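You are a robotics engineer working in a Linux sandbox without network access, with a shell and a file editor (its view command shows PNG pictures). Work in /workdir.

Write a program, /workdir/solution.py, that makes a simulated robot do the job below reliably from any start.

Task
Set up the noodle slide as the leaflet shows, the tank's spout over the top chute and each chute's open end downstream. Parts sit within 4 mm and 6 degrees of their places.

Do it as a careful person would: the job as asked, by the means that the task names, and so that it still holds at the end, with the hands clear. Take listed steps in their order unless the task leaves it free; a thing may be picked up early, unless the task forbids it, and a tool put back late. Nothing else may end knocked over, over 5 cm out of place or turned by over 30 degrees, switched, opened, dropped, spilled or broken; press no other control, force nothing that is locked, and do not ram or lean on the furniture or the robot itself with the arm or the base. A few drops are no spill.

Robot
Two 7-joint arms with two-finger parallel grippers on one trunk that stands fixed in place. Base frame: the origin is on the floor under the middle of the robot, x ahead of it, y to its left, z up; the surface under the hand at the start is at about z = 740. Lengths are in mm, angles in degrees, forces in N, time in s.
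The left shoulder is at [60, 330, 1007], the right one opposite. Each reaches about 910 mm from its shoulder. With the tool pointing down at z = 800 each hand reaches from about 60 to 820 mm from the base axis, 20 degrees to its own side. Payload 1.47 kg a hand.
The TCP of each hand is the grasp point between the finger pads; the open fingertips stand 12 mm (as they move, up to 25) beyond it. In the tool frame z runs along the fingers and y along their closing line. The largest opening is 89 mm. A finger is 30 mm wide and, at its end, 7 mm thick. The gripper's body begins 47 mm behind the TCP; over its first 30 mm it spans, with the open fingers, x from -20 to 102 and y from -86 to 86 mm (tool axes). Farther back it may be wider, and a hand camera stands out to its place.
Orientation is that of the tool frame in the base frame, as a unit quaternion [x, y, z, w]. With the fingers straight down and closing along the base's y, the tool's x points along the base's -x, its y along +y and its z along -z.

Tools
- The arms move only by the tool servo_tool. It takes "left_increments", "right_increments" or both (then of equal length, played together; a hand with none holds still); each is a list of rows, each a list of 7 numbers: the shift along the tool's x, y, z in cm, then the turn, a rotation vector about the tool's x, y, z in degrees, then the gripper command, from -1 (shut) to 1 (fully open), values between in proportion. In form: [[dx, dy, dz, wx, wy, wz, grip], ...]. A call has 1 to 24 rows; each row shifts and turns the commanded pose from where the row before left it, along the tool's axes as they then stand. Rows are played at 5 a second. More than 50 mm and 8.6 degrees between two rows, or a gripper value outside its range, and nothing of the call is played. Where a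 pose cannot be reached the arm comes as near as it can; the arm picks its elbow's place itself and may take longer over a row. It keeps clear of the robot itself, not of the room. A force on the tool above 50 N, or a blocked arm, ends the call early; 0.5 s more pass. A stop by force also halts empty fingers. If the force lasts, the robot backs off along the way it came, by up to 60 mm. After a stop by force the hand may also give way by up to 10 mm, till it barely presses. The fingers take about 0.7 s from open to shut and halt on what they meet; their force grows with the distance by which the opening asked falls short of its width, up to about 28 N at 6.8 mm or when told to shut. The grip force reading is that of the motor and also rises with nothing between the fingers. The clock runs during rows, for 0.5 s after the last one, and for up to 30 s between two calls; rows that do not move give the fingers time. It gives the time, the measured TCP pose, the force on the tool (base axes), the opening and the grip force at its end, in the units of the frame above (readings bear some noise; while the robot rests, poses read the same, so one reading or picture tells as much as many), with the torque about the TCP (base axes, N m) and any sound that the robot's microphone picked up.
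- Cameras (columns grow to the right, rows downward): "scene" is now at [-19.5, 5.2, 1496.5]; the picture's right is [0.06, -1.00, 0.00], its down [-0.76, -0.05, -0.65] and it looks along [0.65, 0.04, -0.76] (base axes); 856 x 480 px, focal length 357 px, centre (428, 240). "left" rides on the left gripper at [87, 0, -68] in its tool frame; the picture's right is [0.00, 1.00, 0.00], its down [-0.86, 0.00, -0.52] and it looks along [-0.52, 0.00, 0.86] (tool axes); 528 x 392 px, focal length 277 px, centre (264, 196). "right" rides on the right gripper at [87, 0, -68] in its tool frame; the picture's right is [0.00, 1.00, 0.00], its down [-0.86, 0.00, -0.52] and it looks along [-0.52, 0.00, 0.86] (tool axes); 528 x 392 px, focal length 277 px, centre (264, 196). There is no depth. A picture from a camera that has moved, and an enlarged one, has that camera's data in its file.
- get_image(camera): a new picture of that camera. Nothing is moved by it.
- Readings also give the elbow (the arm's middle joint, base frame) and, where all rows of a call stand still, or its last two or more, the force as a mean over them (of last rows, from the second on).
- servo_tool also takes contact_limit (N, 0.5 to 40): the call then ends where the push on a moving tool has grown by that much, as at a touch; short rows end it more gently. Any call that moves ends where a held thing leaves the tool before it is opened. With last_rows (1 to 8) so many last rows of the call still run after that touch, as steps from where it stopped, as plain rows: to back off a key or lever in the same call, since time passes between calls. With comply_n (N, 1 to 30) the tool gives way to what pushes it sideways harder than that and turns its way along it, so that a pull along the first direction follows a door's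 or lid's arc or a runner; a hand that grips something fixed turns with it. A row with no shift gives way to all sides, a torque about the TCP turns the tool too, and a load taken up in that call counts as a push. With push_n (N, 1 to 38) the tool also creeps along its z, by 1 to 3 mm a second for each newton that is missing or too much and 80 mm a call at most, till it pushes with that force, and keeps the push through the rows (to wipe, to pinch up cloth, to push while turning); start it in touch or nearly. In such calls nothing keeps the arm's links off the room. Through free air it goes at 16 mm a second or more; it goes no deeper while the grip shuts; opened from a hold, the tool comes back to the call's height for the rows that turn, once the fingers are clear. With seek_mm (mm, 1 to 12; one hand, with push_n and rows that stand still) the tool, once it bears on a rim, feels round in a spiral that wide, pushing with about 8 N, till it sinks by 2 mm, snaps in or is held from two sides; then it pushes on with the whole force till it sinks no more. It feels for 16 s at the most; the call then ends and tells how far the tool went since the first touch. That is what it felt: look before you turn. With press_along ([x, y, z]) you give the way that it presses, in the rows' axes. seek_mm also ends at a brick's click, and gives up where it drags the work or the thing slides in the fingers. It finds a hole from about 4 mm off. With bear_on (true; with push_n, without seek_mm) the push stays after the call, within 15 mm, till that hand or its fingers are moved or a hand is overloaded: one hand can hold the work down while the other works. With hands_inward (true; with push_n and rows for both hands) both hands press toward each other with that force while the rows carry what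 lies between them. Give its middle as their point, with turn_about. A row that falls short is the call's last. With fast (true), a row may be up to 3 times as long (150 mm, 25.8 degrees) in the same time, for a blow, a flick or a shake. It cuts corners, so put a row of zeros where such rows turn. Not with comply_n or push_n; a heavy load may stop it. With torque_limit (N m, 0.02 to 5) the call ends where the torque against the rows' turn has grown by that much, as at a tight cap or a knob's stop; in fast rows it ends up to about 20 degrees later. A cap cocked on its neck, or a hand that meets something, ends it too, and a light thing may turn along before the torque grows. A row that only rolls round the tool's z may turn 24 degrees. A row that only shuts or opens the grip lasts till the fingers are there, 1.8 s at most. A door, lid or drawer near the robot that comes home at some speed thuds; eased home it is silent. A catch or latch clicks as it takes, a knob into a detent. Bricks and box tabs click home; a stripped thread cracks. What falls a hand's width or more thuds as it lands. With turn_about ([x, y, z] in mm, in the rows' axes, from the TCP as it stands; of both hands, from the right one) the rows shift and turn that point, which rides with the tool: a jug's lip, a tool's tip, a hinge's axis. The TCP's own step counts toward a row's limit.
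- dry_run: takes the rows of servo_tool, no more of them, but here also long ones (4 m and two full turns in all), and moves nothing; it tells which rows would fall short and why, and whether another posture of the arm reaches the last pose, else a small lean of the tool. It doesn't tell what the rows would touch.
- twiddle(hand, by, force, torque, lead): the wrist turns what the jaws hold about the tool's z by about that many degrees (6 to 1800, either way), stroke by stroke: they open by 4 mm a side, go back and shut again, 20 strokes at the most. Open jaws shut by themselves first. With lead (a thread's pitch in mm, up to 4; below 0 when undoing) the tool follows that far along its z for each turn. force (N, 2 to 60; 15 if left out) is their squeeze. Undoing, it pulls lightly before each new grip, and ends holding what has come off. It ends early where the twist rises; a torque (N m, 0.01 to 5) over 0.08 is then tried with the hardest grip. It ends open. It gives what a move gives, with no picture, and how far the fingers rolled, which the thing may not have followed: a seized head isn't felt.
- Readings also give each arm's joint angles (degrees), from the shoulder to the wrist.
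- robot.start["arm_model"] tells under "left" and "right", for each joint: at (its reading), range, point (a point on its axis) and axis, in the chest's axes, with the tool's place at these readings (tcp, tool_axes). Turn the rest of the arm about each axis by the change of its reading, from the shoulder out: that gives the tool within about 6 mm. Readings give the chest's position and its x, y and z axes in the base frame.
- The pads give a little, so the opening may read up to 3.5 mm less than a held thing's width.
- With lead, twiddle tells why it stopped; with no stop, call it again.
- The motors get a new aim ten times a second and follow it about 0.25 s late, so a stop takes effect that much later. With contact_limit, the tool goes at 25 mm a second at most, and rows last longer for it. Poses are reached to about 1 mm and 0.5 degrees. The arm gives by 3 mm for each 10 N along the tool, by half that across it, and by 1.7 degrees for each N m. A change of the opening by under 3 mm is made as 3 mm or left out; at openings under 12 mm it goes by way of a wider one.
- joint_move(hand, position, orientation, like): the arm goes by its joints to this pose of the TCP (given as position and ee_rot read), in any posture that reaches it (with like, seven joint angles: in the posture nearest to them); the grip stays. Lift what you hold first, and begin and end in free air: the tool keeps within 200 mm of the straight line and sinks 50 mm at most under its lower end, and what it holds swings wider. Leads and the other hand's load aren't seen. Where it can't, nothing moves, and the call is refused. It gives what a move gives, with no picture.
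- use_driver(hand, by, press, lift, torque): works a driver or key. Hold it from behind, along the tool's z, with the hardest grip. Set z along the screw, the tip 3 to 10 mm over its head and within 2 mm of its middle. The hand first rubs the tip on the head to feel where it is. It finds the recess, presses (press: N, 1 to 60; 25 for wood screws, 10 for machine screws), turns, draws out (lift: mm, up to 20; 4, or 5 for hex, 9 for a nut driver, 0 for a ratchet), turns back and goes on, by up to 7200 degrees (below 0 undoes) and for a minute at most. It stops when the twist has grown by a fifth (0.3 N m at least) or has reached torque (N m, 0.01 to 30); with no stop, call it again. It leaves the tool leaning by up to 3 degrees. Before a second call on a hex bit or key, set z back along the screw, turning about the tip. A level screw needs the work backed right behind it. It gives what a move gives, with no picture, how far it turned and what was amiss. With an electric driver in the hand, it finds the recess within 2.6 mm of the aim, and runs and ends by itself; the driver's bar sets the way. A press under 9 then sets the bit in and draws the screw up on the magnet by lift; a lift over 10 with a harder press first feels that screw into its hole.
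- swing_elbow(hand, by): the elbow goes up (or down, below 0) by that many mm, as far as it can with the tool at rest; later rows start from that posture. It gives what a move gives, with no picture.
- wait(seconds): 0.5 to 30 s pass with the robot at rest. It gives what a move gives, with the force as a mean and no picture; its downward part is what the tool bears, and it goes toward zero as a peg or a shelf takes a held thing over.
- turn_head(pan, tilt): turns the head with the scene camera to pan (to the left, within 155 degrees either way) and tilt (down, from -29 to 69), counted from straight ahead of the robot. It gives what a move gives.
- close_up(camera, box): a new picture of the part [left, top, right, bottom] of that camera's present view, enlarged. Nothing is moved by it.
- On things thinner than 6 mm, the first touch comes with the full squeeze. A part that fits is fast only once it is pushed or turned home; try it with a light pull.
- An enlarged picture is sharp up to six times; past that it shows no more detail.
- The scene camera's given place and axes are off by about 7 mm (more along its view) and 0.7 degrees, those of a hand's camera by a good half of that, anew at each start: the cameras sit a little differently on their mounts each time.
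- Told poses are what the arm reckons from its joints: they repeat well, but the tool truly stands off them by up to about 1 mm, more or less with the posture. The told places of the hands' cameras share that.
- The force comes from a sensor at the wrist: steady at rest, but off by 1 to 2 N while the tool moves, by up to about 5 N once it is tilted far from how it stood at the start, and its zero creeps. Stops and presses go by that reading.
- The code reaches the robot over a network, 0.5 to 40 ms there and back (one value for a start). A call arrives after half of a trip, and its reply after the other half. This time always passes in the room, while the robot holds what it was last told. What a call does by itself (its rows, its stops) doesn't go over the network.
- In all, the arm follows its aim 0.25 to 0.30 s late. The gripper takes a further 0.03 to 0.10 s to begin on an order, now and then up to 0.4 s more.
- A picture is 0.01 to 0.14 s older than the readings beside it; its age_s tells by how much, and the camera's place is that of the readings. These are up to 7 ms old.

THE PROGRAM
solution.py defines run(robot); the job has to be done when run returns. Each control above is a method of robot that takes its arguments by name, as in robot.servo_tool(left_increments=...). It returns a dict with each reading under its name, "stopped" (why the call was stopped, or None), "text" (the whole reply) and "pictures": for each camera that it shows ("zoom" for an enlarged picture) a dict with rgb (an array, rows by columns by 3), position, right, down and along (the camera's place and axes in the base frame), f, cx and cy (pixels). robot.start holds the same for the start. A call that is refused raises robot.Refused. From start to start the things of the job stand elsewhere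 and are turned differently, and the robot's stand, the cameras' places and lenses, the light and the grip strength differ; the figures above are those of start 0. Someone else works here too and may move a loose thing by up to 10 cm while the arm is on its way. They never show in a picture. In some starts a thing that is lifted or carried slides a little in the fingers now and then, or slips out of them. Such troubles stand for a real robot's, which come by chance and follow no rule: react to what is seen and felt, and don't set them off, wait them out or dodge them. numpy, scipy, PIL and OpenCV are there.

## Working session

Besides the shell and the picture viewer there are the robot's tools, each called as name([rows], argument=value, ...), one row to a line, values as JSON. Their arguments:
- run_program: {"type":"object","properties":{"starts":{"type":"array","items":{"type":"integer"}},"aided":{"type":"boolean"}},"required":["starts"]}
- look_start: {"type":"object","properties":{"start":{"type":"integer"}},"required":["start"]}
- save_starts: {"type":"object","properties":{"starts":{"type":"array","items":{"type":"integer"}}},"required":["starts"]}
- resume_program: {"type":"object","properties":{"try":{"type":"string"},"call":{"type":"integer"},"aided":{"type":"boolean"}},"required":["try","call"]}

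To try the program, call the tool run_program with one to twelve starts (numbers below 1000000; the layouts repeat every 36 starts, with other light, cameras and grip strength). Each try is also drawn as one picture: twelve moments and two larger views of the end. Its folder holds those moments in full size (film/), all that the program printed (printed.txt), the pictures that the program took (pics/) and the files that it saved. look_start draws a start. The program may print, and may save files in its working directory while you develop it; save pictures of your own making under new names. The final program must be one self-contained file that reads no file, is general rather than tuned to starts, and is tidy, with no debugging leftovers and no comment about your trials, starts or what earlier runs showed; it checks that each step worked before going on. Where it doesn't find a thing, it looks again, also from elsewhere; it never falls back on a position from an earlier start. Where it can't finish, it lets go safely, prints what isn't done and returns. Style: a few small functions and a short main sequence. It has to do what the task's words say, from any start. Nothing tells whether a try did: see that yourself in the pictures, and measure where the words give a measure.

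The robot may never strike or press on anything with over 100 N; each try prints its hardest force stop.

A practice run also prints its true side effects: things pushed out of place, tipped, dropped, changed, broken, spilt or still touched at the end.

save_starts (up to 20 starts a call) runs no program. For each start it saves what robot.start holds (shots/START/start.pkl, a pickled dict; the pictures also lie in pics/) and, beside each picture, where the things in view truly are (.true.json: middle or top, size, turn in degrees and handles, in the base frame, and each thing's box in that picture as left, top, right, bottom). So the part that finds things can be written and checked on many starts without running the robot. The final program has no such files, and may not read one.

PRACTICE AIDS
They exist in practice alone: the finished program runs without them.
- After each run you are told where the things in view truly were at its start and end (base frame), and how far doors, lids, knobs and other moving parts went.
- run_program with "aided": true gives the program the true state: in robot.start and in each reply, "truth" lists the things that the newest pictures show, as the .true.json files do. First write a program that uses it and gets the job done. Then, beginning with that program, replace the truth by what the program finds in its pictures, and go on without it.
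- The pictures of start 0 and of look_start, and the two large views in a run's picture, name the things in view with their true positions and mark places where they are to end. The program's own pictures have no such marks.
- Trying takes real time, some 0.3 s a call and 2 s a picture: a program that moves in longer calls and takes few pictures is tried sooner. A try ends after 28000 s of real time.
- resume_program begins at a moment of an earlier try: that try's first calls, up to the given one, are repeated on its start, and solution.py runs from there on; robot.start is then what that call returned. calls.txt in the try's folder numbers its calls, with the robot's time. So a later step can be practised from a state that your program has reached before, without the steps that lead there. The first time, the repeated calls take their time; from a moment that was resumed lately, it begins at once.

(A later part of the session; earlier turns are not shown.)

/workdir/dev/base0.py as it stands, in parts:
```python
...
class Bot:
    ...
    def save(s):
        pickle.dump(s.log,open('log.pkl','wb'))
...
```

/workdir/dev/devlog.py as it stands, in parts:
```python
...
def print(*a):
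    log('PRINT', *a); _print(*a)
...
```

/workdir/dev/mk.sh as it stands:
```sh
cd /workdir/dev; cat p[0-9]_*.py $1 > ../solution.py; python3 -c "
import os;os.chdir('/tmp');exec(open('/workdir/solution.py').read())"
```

```bash
cd /workdir && cp dev/clean_v34.py solution.py && ls runs | tail -2 && ls runs/038_start209/pics | grep png | tr '\n' ' '
```

```text
037_start209
038_start209
214_left.png 215_right.png 216_scene.png 220_scene.png 221_zoom.png 225_left.png 229_left.png 232_left.png 243_right.png 246_right.png 249_right.png 255_zoom.png 256_zoom.png 257_zoom.png 258_zoom.png 259_zoom.png 260_zoom.png 265_right.png 269_right.png 275_left.png 283_right.png 290_left.png 295_left.png 303_right.png 309_right.png 312_right.png 316_right.png 317_zoom.png 321_right.png 322_zoom.png 325_right.png 326_zoom.png 336_zoom.png 337_zoom.png 338_zoom.png 339_zoom.png 340_zoom.png 341_zoom.png 346_right.png 350_right.png 354_right.png 355_zoom.png 360_right.png 361_zoom.png 367_right.png 368_zoom.png 378_right.png 379_zoom.png 
```

```bash
cd /workdir && sh dev/mk.sh && cmp solution.py dev/cand.py && cp solution.py dev/clean_v39.py && awk 'length>120' solution.py; grep -c "^def run" solution.py; tail -12 solution.py
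```

```text
1


def run(robot):
    bench = Bench(robot)
    try:
        bench.get_ready()
        build(bench)
    except (Trouble, robot.Refused) as trouble:
        print(trouble)
    bench.park()
    undone = [place.kind.name for place in PLACES if not bench.occupant(place)]
    print("Not in place: " + ", ".join(undone) if undone else "The noodle slide is set up.")
```

run_program(starts=[209,301,317,333,346,358,372,389,404,421,437,455])

```text
start 209: the program ran to its end; ended at 787 s after 615 calls; force stops 0; side effects: none; picture: runs/039_start209/film.png
truly, at the start (base frame, mm): noodle slide board middle [577.0, 54.0, 754.0], turned 94.0 degrees; short bamboo post middle [520.0, -492.0, 784.0], turned 73.0 degrees; short bamboo post middle [434.0, -499.0, 784.0], turned 26.0 degrees; medium bamboo post middle [638.0, -327.0, 812.0], turned -90.0 degrees; medium bamboo post middle [637.0, -377.0, 812.0], turned -90.0 degrees; long bamboo post middle [690.0, -252.0, 834.0], turned -90.0 degrees; long bamboo post middle [690.0, -302.0, 834.0], turned -90.0 degrees; longest bamboo post middle [689.0, -352.0, 855.0], turned -90.0 degrees; long bamboo chute middle [383.0, 139.0, 766.0], turned -102.0 degrees; short bamboo chute middle [412.0, 500.0, 765.0], turned 99.0 degrees; long bamboo chute middle [535.0, 349.0, 766.0], turned -174.0 degrees; catch pail middle [529.0, -248.0, 762.0], turned -87.0 degrees; woven strainer middle [494.0, -385.0, 760.0], turned -92.0 degrees; dipping cup middle [384.0, -106.0, 765.0], turned 179.0 degrees; dipping cup middle [365.0, -257.0, 765.0], turned -103.0 degrees; bamboo water tank middle [634.0, 487.0, 775.0], turned 19.0 degrees
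truly, at the end (base frame, mm): noodle slide board middle [577.0, 54.0, 754.0], turned 94.0 degrees; short bamboo post middle [631.0, 168.0, 790.0], turned 106.0 degrees; short bamboo post middle [641.0, 29.0, 790.0], turned 105.0 degrees; medium bamboo post middle [584.0, 190.0, 812.0], turned -41.0 degrees; medium bamboo post middle [514.0, 184.0, 812.0], turned 34.0 degrees; long bamboo post middle [519.0, -11.0, 834.0], turned -116.0 degrees; long bamboo post middle [510.0, 129.0, 834.0], turned -41.0 degrees; longest bamboo post middle [525.0, -100.0, 855.0], turned -71.0 degrees; long bamboo chute middle [635.0, 98.0, 850.0], turned -86.0 degrees; short bamboo chute middle [549.0, 187.0, 894.0], turned 4.0 degrees; long bamboo chute middle [514.0, 59.0, 938.0], turned 94.0 degrees; catch pail middle [633.0, -60.0, 786.0], turned -67.0 degrees; woven strainer middle [633.0, -61.0, 803.0], turned -87.0 degrees; dipping cup middle [571.0, 110.0, 789.0], turned -147.0 degrees; dipping cup middle [576.0, 37.0, 789.0], turned -38.0 degrees; bamboo water tank middle [524.0, -83.0, 989.0], turned 93.0 degrees
the strainer is not where it was
The noodle slide is set up.

start 301: the program ran to its end; ended at 826 s after 672 calls; force stops 0; side effects: none; picture: runs/039_start301/film.png
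truly, at the start (base frame, mm): noodle slide board middle [520.0, 40.0, 754.0], turned -90.0 degrees; short bamboo post middle [695.0, -54.0, 784.0], turned -123.0 degrees; short bamboo post middle [691.0, 113.0, 784.0], turned 19.0 degrees; medium bamboo post middle [598.0, -313.0, 812.0], turned -86.0 degrees; medium bamboo post middle [602.0, -363.0, 812.0], turned -86.0 degrees; long bamboo post middle [645.0, -235.0, 834.0], turned -86.0 degrees; long bamboo post middle [649.0, -284.0, 834.0], turned -86.0 degrees; longest bamboo post middle [652.0, -334.0, 855.0], turned -86.0 degrees; long bamboo chute middle [526.0, 289.0, 766.0], turned -178.0 degrees; short bamboo chute middle [384.0, 533.0, 765.0], turned 42.0 degrees; long bamboo chute middle [573.0, 389.0, 766.0], turned 10.0 degrees; catch pail middle [482.0, -242.0, 762.0], turned -78.0 degrees; woven strainer middle [485.0, -374.0, 760.0], turned -90.0 degrees; dipping cup middle [355.0, -101.0, 765.0], turned 172.0 degrees; dipping cup middle [370.0, -255.0, 765.0], turned -12.0 degrees; bamboo water tank middle [527.0, 550.0, 775.0], turned -161.0 degrees
truly, at the end (base frame, mm): noodle slide board middle [520.0, 40.0, 754.0], turned -90.0 degrees; short bamboo post middle [457.0, 70.0, 790.0], turned -33.0 degrees; short bamboo post middle [458.0, -70.0, 790.0], turned -12.0 degrees; medium bamboo post middle [502.0, -96.0, 812.0], turned -56.0 degrees; medium bamboo post middle [572.0, -95.0, 812.0], turned 4.0 degrees; long bamboo post middle [582.0, -40.0, 834.0], turned -117.0 degrees; long bamboo post middle [582.0, 100.0, 834.0], turned -41.0 degrees; longest bamboo post middle [582.0, 189.0, 855.0], turned -41.0 degrees; long bamboo chute middle [457.0, 1.0, 850.0], turned 90.0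 degrees; short bamboo chute middle [538.0, -95.0, 894.0], turned -180.0 degrees; long bamboo chute middle [581.0, 30.0, 938.0], turned -90.0 degrees; catch pail middle [473.0, 158.0, 786.0], turned -32.0 degrees; woven strainer middle [473.0, 159.0, 803.0], turned -60.0 degrees; dipping cup middle [522.0, -15.0, 789.0], turned -166.0 degrees; dipping cup middle [522.0, 58.0, 789.0], turned 34.0 degrees; bamboo water tank middle [582.0, 172.0, 989.0], turned -91.0 degrees
stopped in row 6 (left hand): the held thing left the tool; the commanded pose is now the measured one
The noodle slide is set up.

start 317: the program ran to its end; ended at 766 s after 624 calls; force stops 0; side effects: none; picture: runs/039_start317/film.png
truly, at the start (base frame, mm): noodle slide board middle [577.0, 54.0, 754.0], turned 94.0 degrees; short bamboo post middle [520.0, -492.0, 784.0], turned 73.0 degrees; short bamboo post middle [434.0, -499.0, 784.0], turned 26.0 degrees; medium bamboo post middle [638.0, -326.0, 812.0], turned -90.0 degrees; medium bamboo post middle [637.0, -376.0, 812.0], turned -90.0 degrees; long bamboo post middle [690.0, -252.0, 834.0], turned -90.0 degrees; long bamboo post middle [690.0, -302.0, 834.0], turned -90.0 degrees; longest bamboo post middle [690.0, -352.0, 855.0], turned -90.0 degrees; long bamboo chute middle [383.0, 139.0, 766.0], turned -102.0 degrees; short bamboo chute middle [411.0, 501.0, 765.0], turned 99.0 degrees; long bamboo chute middle [535.0, 350.0, 766.0], turned -174.0 degrees; catch pail middle [529.0, -247.0, 762.0], turned -87.0 degrees; woven strainer middle [494.0, -385.0, 760.0], turned -92.0 degrees; dipping cup middle [384.0, -106.0, 765.0], turned 179.0 degrees; dipping cup middle [365.0, -257.0, 765.0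], turned -103.0 degrees; bamboo water tank middle [634.0, 487.0, 775.0], turned 19.0 degrees
truly, at the end (base frame, mm): noodle slide board middle [577.0, 54.0, 754.0], turned 94.0 degrees; short bamboo post middle [630.0, 168.0, 790.0], turned 107.0 degrees; short bamboo post middle [641.0, 28.0, 790.0], turned 106.0 degrees; medium bamboo post middle [584.0, 191.0, 812.0], turned -10.0 degrees; medium bamboo post middle [514.0, 185.0, 812.0], turned 19.0 degrees; long bamboo post middle [519.0, -10.0, 834.0], turned -116.0 degrees; long bamboo post middle [510.0, 130.0, 834.0], turned -48.0 degrees; longest bamboo post middle [526.0, -99.0, 855.0], turned -73.0 degrees; long bamboo chute middle [635.0, 98.0, 850.0], turned -86.0 degrees; short bamboo chute middle [549.0, 188.0, 894.0], turned 4.0 degrees; long bamboo chute middle [514.0, 60.0, 938.0], turned 94.0 degrees; catch pail middle [633.0, -59.0, 786.0], turned -67.0 degrees; woven strainer middle [634.0, -59.0, 803.0], turned -56.0 degrees; dipping cup middle [572.0, 111.0, 789.0], turned -147.0 degrees; dipping cup middle [577.0, 36.0, 789.0], turned -128.0 degrees; bamboo water tank middle [524.0, -82.0, 989.0], turned 94.0 degrees
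The noodle slide is set up.

start 333: the program ran to its end; ended at 1097 s after 851 calls; force stops 0; side effects: none; picture: runs/039_start333/film.png
truly, at the start (base frame, mm): noodle slide board middle [666.0, 135.0, 754.0], turned -90.0 degrees; short bamboo post middle [831.0, -179.0, 784.0], turned 2.0 degrees; short bamboo post middle [814.0, -99.0, 784.0], turned 173.0 degrees; medium bamboo post middle [684.0, -216.0, 812.0], turned -90.0 degrees; medium bamboo post middle [684.0, -266.0, 812.0], turned -90.0 degrees; long bamboo post middle [737.0, -141.0, 834.0], turned -90.0 degrees; long bamboo post middle [737.0, -191.0, 834.0], turned -90.0 degrees; longest bamboo post middle [736.0, -241.0, 855.0], turned -90.0 degrees; long bamboo chute middle [650.0, 402.0, 766.0], turned -2.0 degrees; short bamboo chute middle [485.0, 626.0, 765.0], turned 170.0 degrees; long bamboo chute middle [574.0, 486.0, 766.0], turned 178.0 degrees; catch pail middle [582.0, -154.0, 762.0], turned -87.0 degrees; woven strainer middle [712.0, -411.0, 760.0], turned 133.0 degrees; dipping cup middle [472.0, -85.0, 765.0], turned 109.0 degrees; dipping cup middle [525.0, -256.0, 765.0], turned 82.0 degrees; bamboo water tank middle [639.0, 594.0, 775.0], turned 7.0 degrees
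truly, at the end (base frame, mm): noodle slide board middle [666.0, 135.0, 754.0], turned -90.0 degrees; short bamboo post middle [603.0, 166.0, 790.0], turned 88.0 degrees; short bamboo post middle [603.0, 25.0, 790.0], turned -156.0 degrees; medium bamboo post middle [647.0, 0.0, 812.0], turned -135.0 degrees; long bamboo post middle [727.0, 55.0, 834.0], turned -120.0 degrees; long bamboo post middle [728.0, 194.0, 834.0], turned -26.0 degrees; longest bamboo post middle [728.0, 284.0, 855.0], turned -30.0 degrees; long bamboo chute middle [727.0, 124.0, 938.0], turned -90.0 degrees; short bamboo chute middle [683.0, 0.0, 894.0], turned -180.0 degrees; long bamboo chute middle [603.0, 96.0, 850.0], turned 90.0 degrees; catch pail middle [620.0, 253.0, 786.0], turned -116.0 degrees; woven strainer middle [621.0, 252.0, 803.0], turned -168.0 degrees; dipping cup middle [669.0, 153.0, 789.0], turned 139.0 degrees; dipping cup middle [667.0, 80.0, 789.0], turned 128.0 degrees; bamboo water tank middle [728.0, 267.0, 989.0], turned -90.0 degrees; tank lid middle [729.0, 284.0, 1031.0], turned -18.0 degrees
the short post does not go into its seat
The noodle slide is set up.

start 346: the program ran to its end; ended at 856 s after 675 calls; force stops 0; side effects: none; picture: runs/039_start346/film.png
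truly, at the start (base frame, mm): noodle slide board middle [560.0, 131.0, 754.0], turned -88.0 degrees; short bamboo post middle [740.0, -9.0, 784.0], turned -87.0 degrees; short bamboo post middle [749.0, 95.0, 784.0], turned 154.0 degrees; medium bamboo post middle [665.0, -246.0, 812.0], turned -103.0 degrees; medium bamboo post middle [654.0, -295.0, 812.0], turned -103.0 degrees; long bamboo post middle [733.0, -184.0, 834.0], turned -103.0 degrees; long bamboo post middle [721.0, -233.0, 834.0], turned -103.0 degrees; longest bamboo post middle [710.0, -282.0, 855.0], turned -103.0 degrees; long bamboo chute middle [729.0, 272.0, 766.0], turned 95.0 degrees; short bamboo chute middle [538.0, 596.0, 765.0], turned -72.0 degrees; long bamboo chute middle [531.0, 405.0, 766.0], turned -167.0 degrees; catch pail middle [544.0, -153.0, 762.0], turned -94.0 degrees; woven strainer middle [533.0, -280.0, 760.0], turned -177.0 degrees; dipping cup middle [419.0, -122.0, 765.0], turned 67.0 degrees; dipping cup middle [408.0, -394.0, 765.0], turned 98.0 degrees; tank lid middle [365.0, 34.0, 754.0], turned -163.0 degrees
truly, at the end (base frame, mm): noodle slide board middle [560.0, 131.0, 754.0], turned -88.0 degrees; short bamboo post middle [497.0, 158.0, 790.0], turned -40.0 degrees; short bamboo post middle [502.0, 18.0, 790.0], turned 142.0 degrees; medium bamboo post middle [549.0, -5.0, 812.0], turned -89.0 degrees; medium bamboo post middle [618.0, -2.0, 812.0], turned -131.0 degrees; long bamboo post middle [626.0, 53.0, 834.0], turned -116.0 degrees; long bamboo post middle [619.0, 193.0, 834.0], turned 19.0 degrees; longest bamboo post middle [615.0, 283.0, 855.0], turned -11.0 degrees; long bamboo chute middle [499.0, 88.0, 850.0], turned 92.0 degrees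; short bamboo chute middle [584.0, -4.0, 894.0], turned -178.0 degrees; long bamboo chute middle [622.0, 123.0, 938.0], turned -87.0 degrees; catch pail middle [508.0, 247.0, 786.0], turned -77.0 degrees; woven strainer middle [509.0, 246.0, 803.0], turned -130.0 degrees; dipping cup middle [565.0, 75.0, 789.0], turned 69.0 degrees; dipping cup middle [561.0, 150.0, 789.0], turned -172.0 degrees; bamboo water tank middle [616.0, 266.0, 989.0], turned -88.0 degrees
stopped in row 5 (left hand): the held thing left the tool; the commanded pose is now the measured one
The noodle slide is set up.

start 358: the program ran to its end; ended at 741 s after 622 calls; force stops 0; side effects: none; picture: runs/039_start358/film.png
truly, at the start (base frame, mm): noodle slide board middle [526.0, 64.0, 754.0], turned 88.0 degrees; short bamboo post middle [731.0, -8.0, 784.0], turned 164.0 degrees; short bamboo post middle [808.0, -136.0, 784.0], turned 173.0 degrees; medium bamboo post middle [643.0, -303.0, 812.0], turned -93.0 degrees; medium bamboo post middle [640.0, -353.0, 812.0], turned -93.0 degrees; long bamboo post middle [699.0, -231.0, 834.0], turned -93.0 degrees; long bamboo post middle [696.0, -280.0, 834.0], turned -93.0 degrees; longest bamboo post middle [693.0, -330.0, 855.0], turned -93.0 degrees; long bamboo chute middle [724.0, 187.0, 766.0], turned 85.0 degrees; short bamboo chute middle [438.0, 555.0, 765.0], turned 89.0 degrees; long bamboo chute middle [517.0, 343.0, 766.0], turned -165.0 degrees; catch pail middle [536.0, -226.0, 762.0], turned -93.0 degrees; woven strainer middle [575.0, -473.0, 760.0], turned -60.0 degrees; dipping cup middle [503.0, -342.0, 765.0], turned 89.0 degrees; dipping cup middle [426.0, -248.0, 765.0], turned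 -22.0 degrees; bamboo water tank middle [541.0, 482.0, 775.0], turned 145.0 degrees
truly, at the end (base frame, mm): noodle slide board middle [526.0, 64.0, 754.0], turned 88.0 degrees; short bamboo post middle [592.0, 171.0, 790.0], turned 176.0 degrees; medium bamboo post middle [548.0, 198.0, 812.0], turned -50.0 degrees; medium bamboo post middle [478.0, 200.0, 812.0], turned 10.0 degrees; long bamboo post middle [467.0, 146.0, 834.0], turned -65.0 degrees; long bamboo post middle [462.0, 6.0, 834.0], turned -110.0 degrees; longest bamboo post middle [457.0, -83.0, 855.0], turned -65.0 degrees; long bamboo chute middle [464.0, 76.0, 938.0], turned 88.0 degrees; short bamboo chute middle [513.0, 198.0, 894.0], turned -2.0 degrees; long bamboo chute middle [589.0, 100.0, 850.0], turned -92.0 degrees; catch pail middle [569.0, -56.0, 786.0], turned -128.0 degrees; woven strainer middle [569.0, -55.0, 803.0], turned -1.0 degrees; dipping cup middle [523.0, 46.0, 789.0], turned 178.0 degrees; dipping cup middle [527.0, 121.0, 789.0], turned 51.0 degrees; bamboo water tank middle [457.0, -66.0, 989.0], turned 88.0 degrees; tank lid middle [457.0, -84.0, 1031.0], turned 135.0 degrees
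stopped in row 7 (right hand): the force on the tool changed by as much as was asked; the commanded pose now lies on the row's line, as far along as the tool got
The noodle slide is set up.

start 372: the program ran to its end; ended at 764 s after 630 calls; force stops 0; side effects: none; picture: runs/039_start372/film.png
truly, at the start (base frame, mm): noodle slide board middle [563.0, 59.0, 754.0], turned 4.0 degrees; short bamboo post middle [669.0, -149.0, 784.0], turned 97.0 degrees; short bamboo post middle [578.0, -132.0, 784.0], turned 21.0 degrees; medium bamboo post middle [722.0, -313.0, 812.0], turned -94.0 degrees; medium bamboo post middle [719.0, -363.0, 812.0], turned -94.0 degrees; long bamboo post middle [779.0, -241.0, 834.0], turned -94.0 degrees; long bamboo post middle [775.0, -291.0, 834.0], turned -94.0 degrees; longest bamboo post middle [772.0, -341.0, 855.0], turned -94.0 degrees; long bamboo chute middle [560.0, 295.0, 766.0], turned 180.0 degrees; short bamboo chute middle [588.0, 569.0, 765.0], turned -23.0 degrees; long bamboo chute middle [551.0, 394.0, 766.0], turned 172.0 degrees; catch pail middle [559.0, -261.0, 762.0], turned -93.0 degrees; woven strainer middle [559.0, -409.0, 760.0], turned 93.0 degrees; dipping cup middle [463.0, -129.0, 765.0], turned -20.0 degrees; dipping cup middle [418.0, -244.0, 765.0], turned -174.0 degrees; bamboo water tank middle [665.0, 229.0, 775.0], turned 178.0 degrees
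truly, at the end (base frame, mm): noodle slide board middle [563.0, 59.0, 754.0], turned 4.0 degrees; short bamboo post middle [538.0, -5.0, 790.0], turned 40.0 degrees; medium bamboo post middle [699.0, 53.0, 812.0], turned -60.0 degrees; medium bamboo post middle [694.0, 122.0, 812.0], turned -120.0 degrees; long bamboo post middle [638.0, 128.0, 834.0], turned -59.0 degrees; long bamboo post middle [498.0, 117.0, 834.0], turned -104.0 degrees; longest bamboo post middle [408.0, 110.0, 855.0], turned -45.0 degrees; long bamboo chute middle [609.0, 1.0, 850.0], turned -176.0 degrees; short bamboo chute middle [696.0, 88.0, 894.0], turned -86.0 degrees; long bamboo chute middle [569.0, 122.0, 938.0], turned 5.0 degrees; catch pail middle [449.0, 2.0, 786.0], turned -58.0 degrees; woven strainer middle [449.0, 3.0, 803.0], turned 142.0 degrees; dipping cup middle [620.0, 66.0, 789.0], turned -15.0 degrees; dipping cup middle [546.0, 61.0, 789.0], turned -156.0 degrees; bamboo water tank middle [426.0, 113.0, 989.0], turned 5.0 degrees; tank lid middle [408.0, 111.0, 1031.0], turned -171.0 degrees
The noodle slide is set up.

start 389: the program ran to its end; ended at 1100 s after 791 calls; force stops 0; side effects: none; picture: runs/039_start389/film.png
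truly, at the start (base frame, mm): noodle slide board middle [577.0, 54.0, 754.0], turned 94.0 degrees; short bamboo post middle [520.0, -492.0, 784.0], turned 73.0 degrees; short bamboo post middle [434.0, -499.0, 784.0], turned 26.0 degrees; medium bamboo post middle [638.0, -327.0, 812.0], turned -90.0 degrees; medium bamboo post middle [637.0, -377.0, 812.0], turned -90.0 degrees; long bamboo post middle [690.0, -252.0, 834.0], turned -90.0 degrees; long bamboo post middle [690.0, -302.0, 834.0], turned -90.0 degrees; longest bamboo post middle [689.0, -352.0, 855.0], turned -90.0 degrees; long bamboo chute middle [383.0, 139.0, 766.0], turned -102.0 degrees; short bamboo chute middle [412.0, 500.0, 765.0], turned 99.0 degrees; long bamboo chute middle [535.0, 349.0, 766.0], turned -174.0 degrees; catch pail middle [529.0, -248.0, 762.0], turned -87.0 degrees; woven strainer middle [494.0, -385.0, 760.0], turned -92.0 degrees; dipping cup middle [384.0, -106.0, 765.0], turned 179.0 degrees; dipping cup middle [365.0, -257.0, 765.0], turned -103.0 degrees; bamboo water tank middle [634.0, 487.0, 775.0], turned 19.0 degrees
truly, at the end (base frame, mm): noodle slide board middle [577.0, 54.0, 754.0], turned 94.0 degrees; short bamboo post middle [630.0, 168.0, 790.0], turned 106.0 degrees; short bamboo post middle [641.0, 29.0, 790.0], turned 136.0 degrees; medium bamboo post middle [513.0, 185.0, 812.0], turned -101.0 degrees; medium bamboo post middle [584.0, 190.0, 812.0], turned -27.0 degrees; long bamboo post middle [519.0, -10.0, 834.0], turned -117.0 degrees; long bamboo post middle [509.0, 129.0, 834.0], turned -41.0 degrees; longest bamboo post middle [526.0, -101.0, 855.0], turned -79.0 degrees; long bamboo chute middle [635.0, 98.0, 850.0], turned -86.0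 degrees; short bamboo chute middle [549.0, 187.0, 894.0], turned 4.0 degrees; long bamboo chute middle [513.0, 60.0, 938.0], turned 94.0 degrees; catch pail middle [634.0, -60.0, 786.0], turned -68.0 degrees; woven strainer middle [634.0, -59.0, 803.0], turned -57.0 degrees; dipping cup middle [572.0, 110.0, 789.0], turned -147.0 degrees; dipping cup middle [576.0, 38.0, 789.0], turned -38.0 degrees; bamboo water tank middle [524.0, -83.0, 989.0], turned 93.0 degrees
stopped in row 5 (left hand): the held thing left the tool; the commanded pose is now the measured one
The noodle slide is set up.

start 404: the program ran to its end; ended at 723 s after 586 calls; force stops 0; side effects: none; picture: runs/039_start404/film.png
truly, at the start (base frame, mm): noodle slide board middle [463.0, 30.0, 754.0], turned -91.0 degrees; short bamboo post middle [493.0, -238.0, 784.0], turned -45.0 degrees; short bamboo post middle [666.0, -116.0, 784.0], turned 84.0 degrees; medium bamboo post middle [544.0, -315.0, 812.0], turned -90.0 degrees; medium bamboo post middle [544.0, -365.0, 812.0], turned -90.0 degrees; long bamboo post middle [596.0, -240.0, 834.0], turned -90.0 degrees; long bamboo post middle [596.0, -290.0, 834.0], turned -90.0 degrees; longest bamboo post middle [596.0, -340.0, 855.0], turned -90.0 degrees; long bamboo chute middle [492.0, 297.0, 766.0], turned 177.0 degrees; short bamboo chute middle [414.0, 548.0, 765.0], turned 41.0 degrees; long bamboo chute middle [412.0, 394.0, 766.0], turned -171.0 degrees; catch pail middle [766.0, -292.0, 762.0], turned -101.0 degrees; woven strainer middle [407.0, -382.0, 760.0], turned 66.0 degrees; dipping cup middle [289.0, -58.0, 765.0], turned 139.0 degrees; dipping cup middle [276.0, -334.0, 765.0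], turned 91.0 degrees; bamboo water tank middle [602.0, 472.0, 775.0], turned -179.0 degrees
truly, at the end (base frame, mm): noodle slide board middle [463.0, 30.0, 754.0], turned -91.0 degrees; short bamboo post middle [398.0, -78.0, 790.0], turned -32.0 degrees; short bamboo post middle [402.0, 61.0, 790.0], turned -158.0 degrees; medium bamboo post middle [443.0, -104.0, 812.0], turned -62.0 degrees; medium bamboo post middle [513.0, -107.0, 812.0], turned -2.0 degrees; long bamboo post middle [527.0, 88.0, 834.0], turned -106.0 degrees; long bamboo post middle [523.0, -51.0, 834.0], turned -61.0 degrees; longest bamboo post middle [529.0, 178.0, 855.0], turned -46.0 degrees; long bamboo chute middle [400.0, -9.0, 850.0], turned 89.0 degrees; short bamboo chute middle [479.0, -105.0, 894.0], turned 178.0 degrees; long bamboo chute middle [524.0, 18.0, 938.0], turned -91.0 degrees; catch pail middle [418.0, 149.0, 786.0], turned -102.0 degrees; woven strainer middle [418.0, 150.0, 803.0], turned 124.0 degrees; dipping cup middle [466.0, 48.0, 789.0], turned 168.0 degrees; dipping cup middle [464.0, -25.0, 789.0], turned 150.0 degrees; bamboo water tank middle [528.0, 161.0, 989.0], turned -92.0 degrees
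The noodle slide is set up.

start 421: the program ran to its end; ended at 850 s after 652 calls; force stops 0; side effects: none; picture: runs/039_start421/film.png
truly, at the start (base frame, mm): noodle slide board middle [533.0, 128.0, 754.0], turned -91.0 degrees; short bamboo post middle [692.0, 119.0, 784.0], turned 107.0 degrees; short bamboo post middle [829.0, -144.0, 784.0], turned 86.0 degrees; medium bamboo post middle [604.0, -242.0, 812.0], turned -94.0 degrees; medium bamboo post middle [600.0, -292.0, 812.0], turned -94.0 degrees; long bamboo post middle [661.0, -171.0, 834.0], turned -94.0 degrees; long bamboo post middle [658.0, -221.0, 834.0], turned -94.0 degrees; longest bamboo post middle [654.0, -271.0, 855.0], turned -94.0 degrees; long bamboo chute middle [530.0, 383.0, 766.0], turned 0.0 degrees; short bamboo chute middle [419.0, 639.0, 765.0], turned 26.0 degrees; long bamboo chute middle [478.0, 464.0, 766.0], turned 172.0 degrees; catch pail middle [484.0, -138.0, 762.0], turned -99.0 degrees; woven strainer middle [483.0, -305.0, 760.0], turned -86.0 degrees; dipping cup middle [374.0, 55.0, 765.0], turned -86.0 degrees; dipping cup middle [374.0, -166.0, 765.0], turned 109.0 degrees; bamboo water tank middle [691.0, 540.0, 775.0], turned -171.0 degrees
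truly, at the end (base frame, mm): noodle slide board middle [533.0, 128.0, 754.0], turned -91.0 degrees; short bamboo post middle [469.0, 18.0, 790.0], turned 121.0 degrees; short bamboo post middle [472.0, 158.0, 790.0], turned 160.0 degrees; medium bamboo post middle [514.0, -7.0, 812.0], turned -80.0 degrees; medium bamboo post middle [584.0, -8.0, 812.0], turned -140.0 degrees; long bamboo post middle [594.0, 46.0, 834.0], turned -110.0 degrees; long bamboo post middle [596.0, 186.0, 834.0], turned 25.0 degrees; longest bamboo post middle [597.0, 276.0, 855.0], turned -5.0 degrees; long bamboo chute middle [594.0, 116.0, 938.0], turned -91.0 degrees; short bamboo chute middle [549.0, -8.0, 894.0], turned 180.0 degrees; long bamboo chute middle [470.0, 88.0, 850.0], turned 89.0 degrees; catch pail middle [486.0, 246.0, 786.0], turned -54.0 degrees; woven strainer middle [486.0, 245.0, 803.0], turned -42.0 degrees; dipping cup middle [536.0, 145.0, 789.0], turned -71.0 degrees; dipping cup middle [535.0, 72.0, 789.0], turned 137.0 degrees; bamboo water tank middle [597.0, 258.0, 989.0], turned -91.0 degrees
The noodle slide is set up.

start 437: the program ran to its end; ended at 798 s after 633 calls; force stops 0; side effects: none; picture: runs/039_start437/film.png
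truly, at the start (base frame, mm): noodle slide board middle [560.0, 146.0, 754.0], turned -96.0 degrees; short bamboo post middle [573.0, -357.0, 784.0], turned 174.0 degrees; short bamboo post middle [650.0, -370.0, 784.0], turned 78.0 degrees; medium bamboo post middle [634.0, -197.0, 812.0], turned -91.0 degrees; medium bamboo post middle [633.0, -247.0, 812.0], turned -91.0 degrees; long bamboo post middle [687.0, -123.0, 834.0], turned -91.0 degrees; long bamboo post middle [686.0, -173.0, 834.0], turned -91.0 degrees; longest bamboo post middle [685.0, -223.0, 855.0], turned -91.0 degrees; long bamboo chute middle [514.0, 402.0, 766.0], turned -172.0 degrees; short bamboo chute middle [347.0, 435.0, 765.0], turned 92.0 degrees; long bamboo chute middle [702.0, 533.0, 766.0], turned 169.0 degrees; catch pail middle [507.0, -178.0, 762.0], turned -83.0 degrees; woven strainer middle [482.0, -357.0, 760.0], turned 98.0 degrees; dipping cup middle [366.0, 76.0, 765.0], turned -81.0 degrees; dipping cup middle [370.0, -74.0, 765.0], turned -39.0 degrees; bamboo water tank middle [457.0, 521.0, 775.0], turned 170.0 degrees
truly, at the end (base frame, mm): noodle slide board middle [560.0, 146.0, 754.0], turned -96.0 degrees; short bamboo post middle [486.0, 42.0, 790.0], turned -149.0 degrees; short bamboo post middle [501.0, 182.0, 790.0], turned 118.0 degrees; medium bamboo post middle [529.0, 13.0, 812.0], turned -67.0 degrees; medium bamboo post middle [598.0, 6.0, 812.0], turned -143.0 degrees; long bamboo post middle [613.0, 60.0, 834.0], turned -112.0 degrees; long bamboo post middle [629.0, 198.0, 834.0], turned 38.0 degrees; longest bamboo post middle [638.0, 288.0, 855.0], turned -37.0 degrees; long bamboo chute middle [493.0, 112.0, 850.0], turned 84.0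 degrees; short bamboo chute middle [564.0, 10.0, 894.0], turned 175.0 degrees; long bamboo chute middle [620.0, 128.0, 938.0], turned -96.0 degrees; catch pail middle [525.0, 268.0, 786.0], turned -75.0 degrees; woven strainer middle [526.0, 268.0, 803.0], turned -164.0 degrees; dipping cup middle [565.0, 164.0, 789.0], turned -57.0 degrees; dipping cup middle [557.0, 91.0, 789.0], turned -31.0 degrees; bamboo water tank middle [636.0, 271.0, 989.0], turned -96.0 degrees
The noodle slide is set up.

start 455: the program ran to its end; ended at 1020 s after 780 calls; force stops 0; side effects: none; picture: runs/039_start455/film.png
truly, at the start (base frame, mm): noodle slide board middle [581.0, 123.0, 754.0], turned -91.0 degrees; short bamboo post middle [898.0, -77.0, 784.0], turned -124.0 degrees; short bamboo post middle [737.0, 66.0, 784.0], turned 50.0 degrees; medium bamboo post middle [689.0, -213.0, 812.0], turned -94.0 degrees; medium bamboo post middle [686.0, -263.0, 812.0], turned -94.0 degrees; long bamboo post middle [747.0, -142.0, 834.0], turned -94.0 degrees; long bamboo post middle [743.0, -192.0, 834.0], turned -94.0 degrees; longest bamboo post middle [739.0, -242.0, 855.0], turned -94.0 degrees; long bamboo chute middle [644.0, 360.0, 766.0], turned 177.0 degrees; short bamboo chute middle [684.0, 637.0, 765.0], turned 47.0 degrees; long bamboo chute middle [716.0, 481.0, 766.0], turned 177.0 degrees; catch pail middle [582.0, -148.0, 762.0], turned -88.0 degrees; woven strainer middle [585.0, -274.0, 760.0], turned -90.0 degrees; dipping cup middle [475.0, -153.0, 765.0], turned -158.0 degrees; dipping cup middle [472.0, -269.0, 765.0], turned 77.0 degrees; bamboo water tank middle [445.0, 410.0, 775.0], turned -135.0 degrees
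truly, at the end (base frame, mm): noodle slide board middle [581.0, 123.0, 754.0], turned -91.0 degrees; short bamboo post middle [519.0, 154.0, 790.0], turned -94.0 degrees; short bamboo post middle [516.0, 15.0, 790.0], turned 34.0 degrees; medium bamboo post middle [562.0, -11.0, 812.0], turned -80.0 degrees; medium bamboo post middle [631.0, -12.0, 812.0], turned -141.0 degrees; long bamboo post middle [642.0, 42.0, 834.0], turned -125.0 degrees; long bamboo post middle [644.0, 182.0, 834.0], turned 10.0 degrees; longest bamboo post middle [646.0, 272.0, 855.0], turned -20.0 degrees; long bamboo chute middle [643.0, 111.0, 938.0], turned -91.0 degrees; short bamboo chute middle [596.0, -11.0, 894.0], turned 179.0 degrees; long bamboo chute middle [517.0, 85.0, 850.0], turned 89.0 degrees; catch pail middle [536.0, 241.0, 786.0], turned -119.0 degrees; woven strainer middle [537.0, 241.0, 803.0], turned -18.0 degrees; dipping cup middle [584.0, 142.0, 789.0], turned -129.0 degrees; dipping cup middle [582.0, 68.0, 789.0], turned 120.0 degrees; bamboo water tank middle [646.0, 255.0, 989.0], turned -92.0 degrees
The noodle slide is set up.
```

```bash
cd /workdir && cmp solution.py runs/039_start301/solution.py && echo same; python3 -m py_compile solution.py && echo compiles; python3 - <<'E'
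import glob
from PIL import Image, ImageDraw
ds=sorted(glob.glob('runs/039_start*'))
ims=[]
for d in ds:
    f=sorted(glob.glob(d+'/film/11_*.png')) or sorted(glob.glob(d+'/film/*.png'))
    im=Image.open(f[-1]).convert('RGB'); 
    w=640; im=im.resize((w,int(im.height*w/im.width)))
    ImageDraw.Draw(im).text((5,5),d,fill=(255,0,0))
    ims.append(im)
W,H=ims[0].size
M=Image.new('RGB',(W*3,H*((len(ims)+2)//3)))
for i,im in enumerate(ims): M.paste(im,((i%3)*W,(i//3)*H))
M.save('dev/final_montage_039.png'); print(M.size,len(ims))
E
```

```text
same
compiles
(1920, 1600) 12
```

View /workdir/dev/final_montage_039.png

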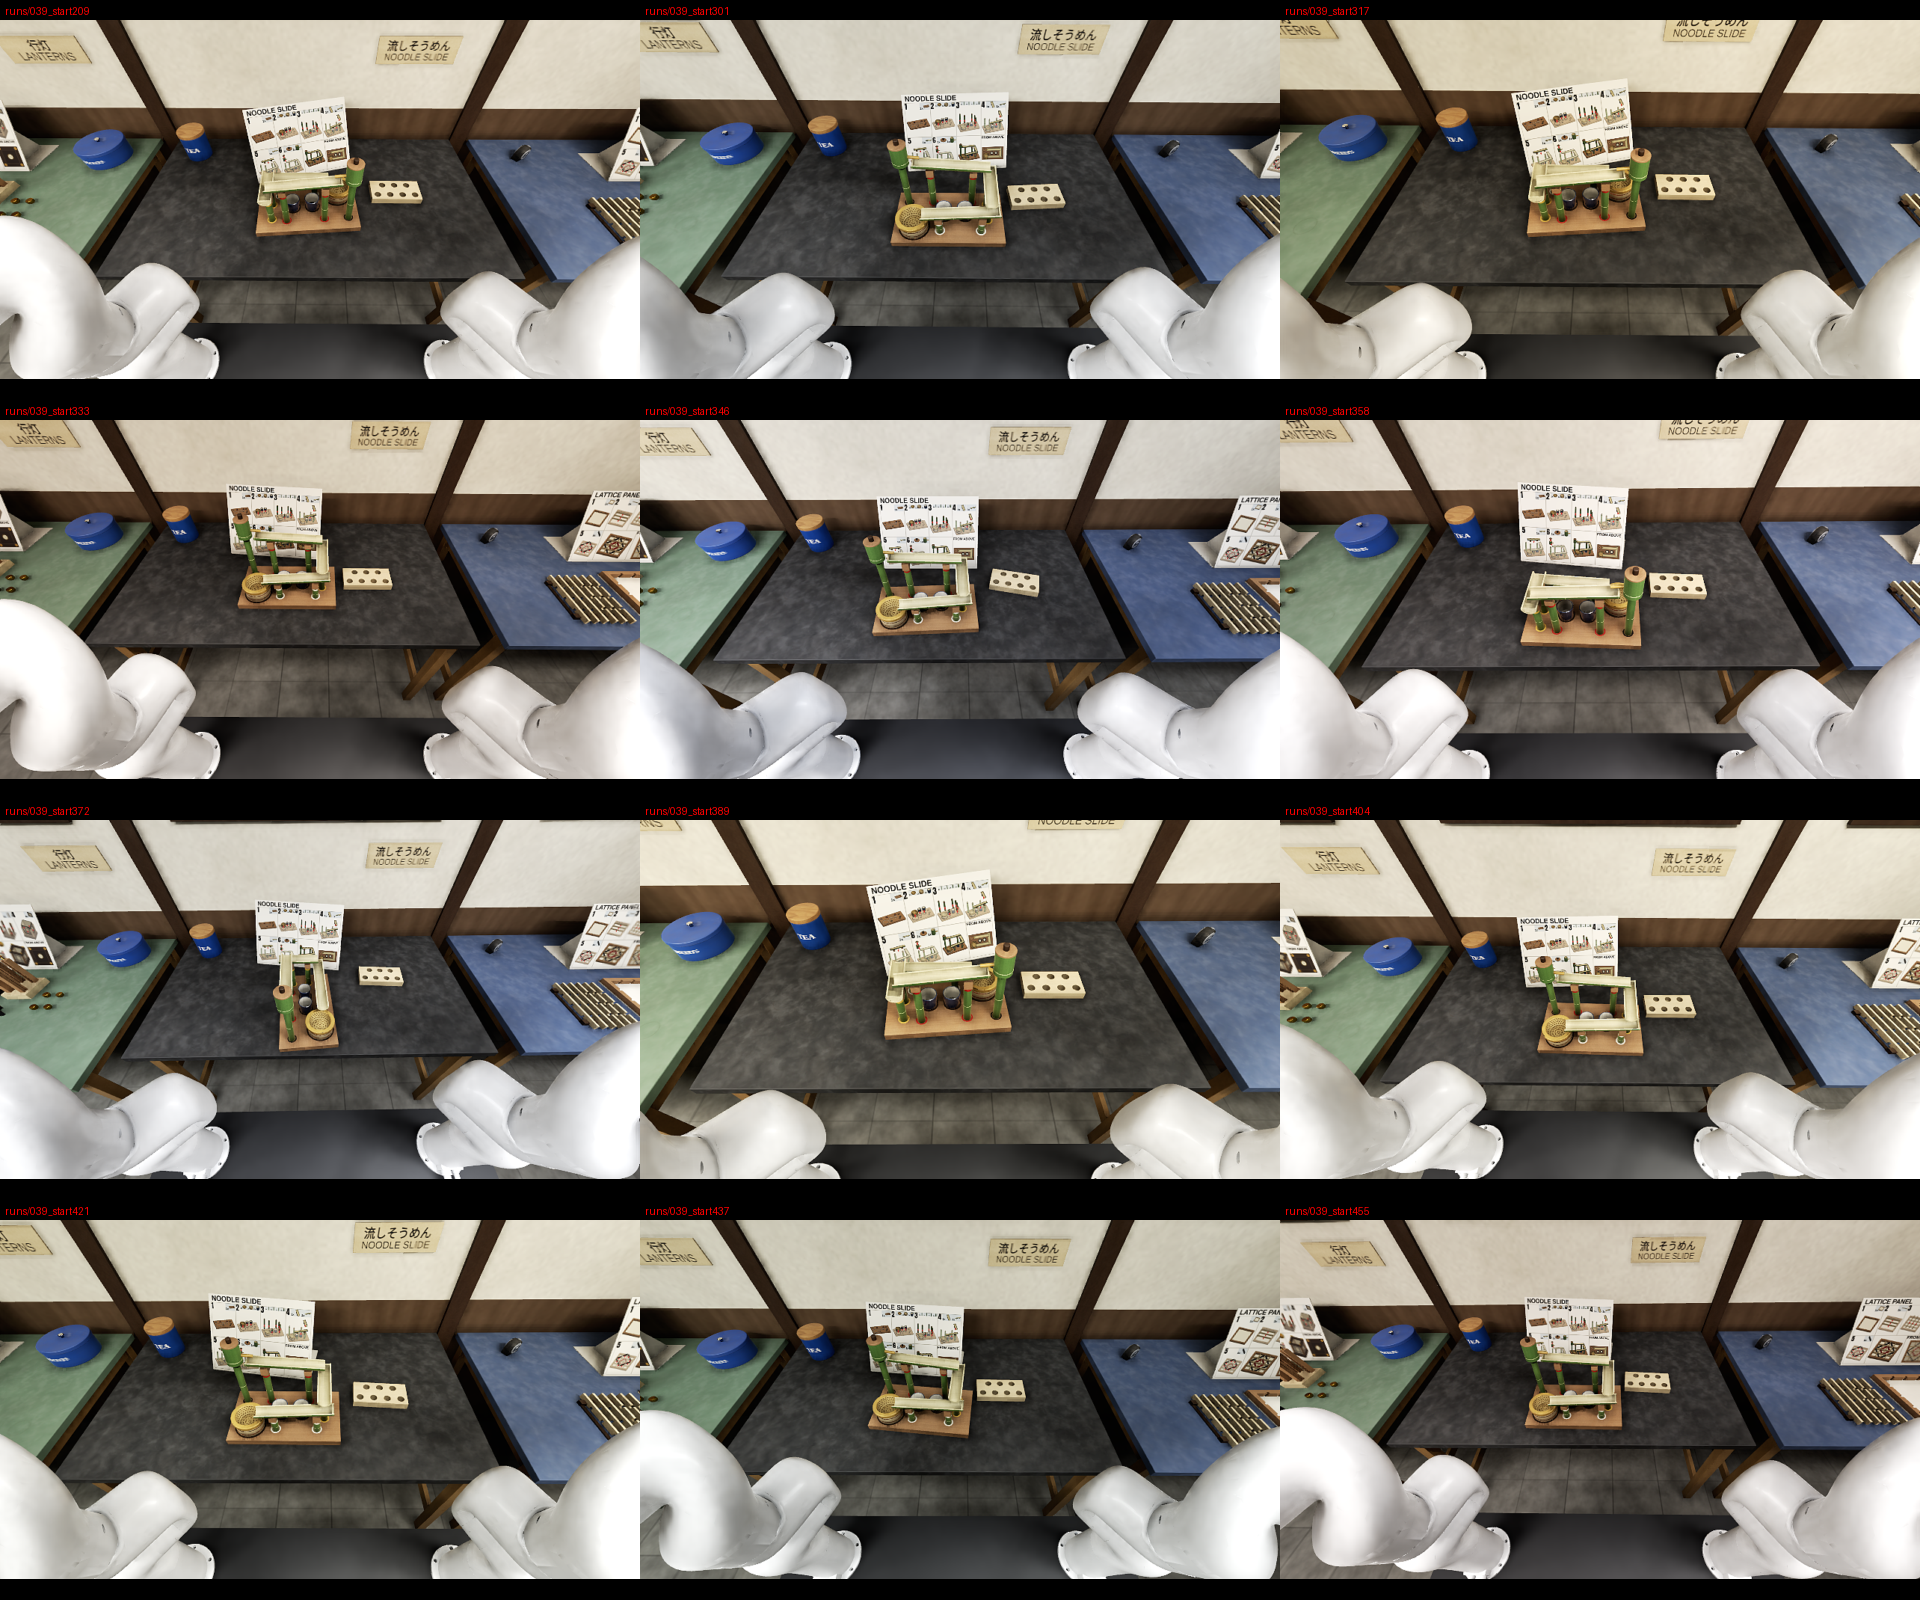

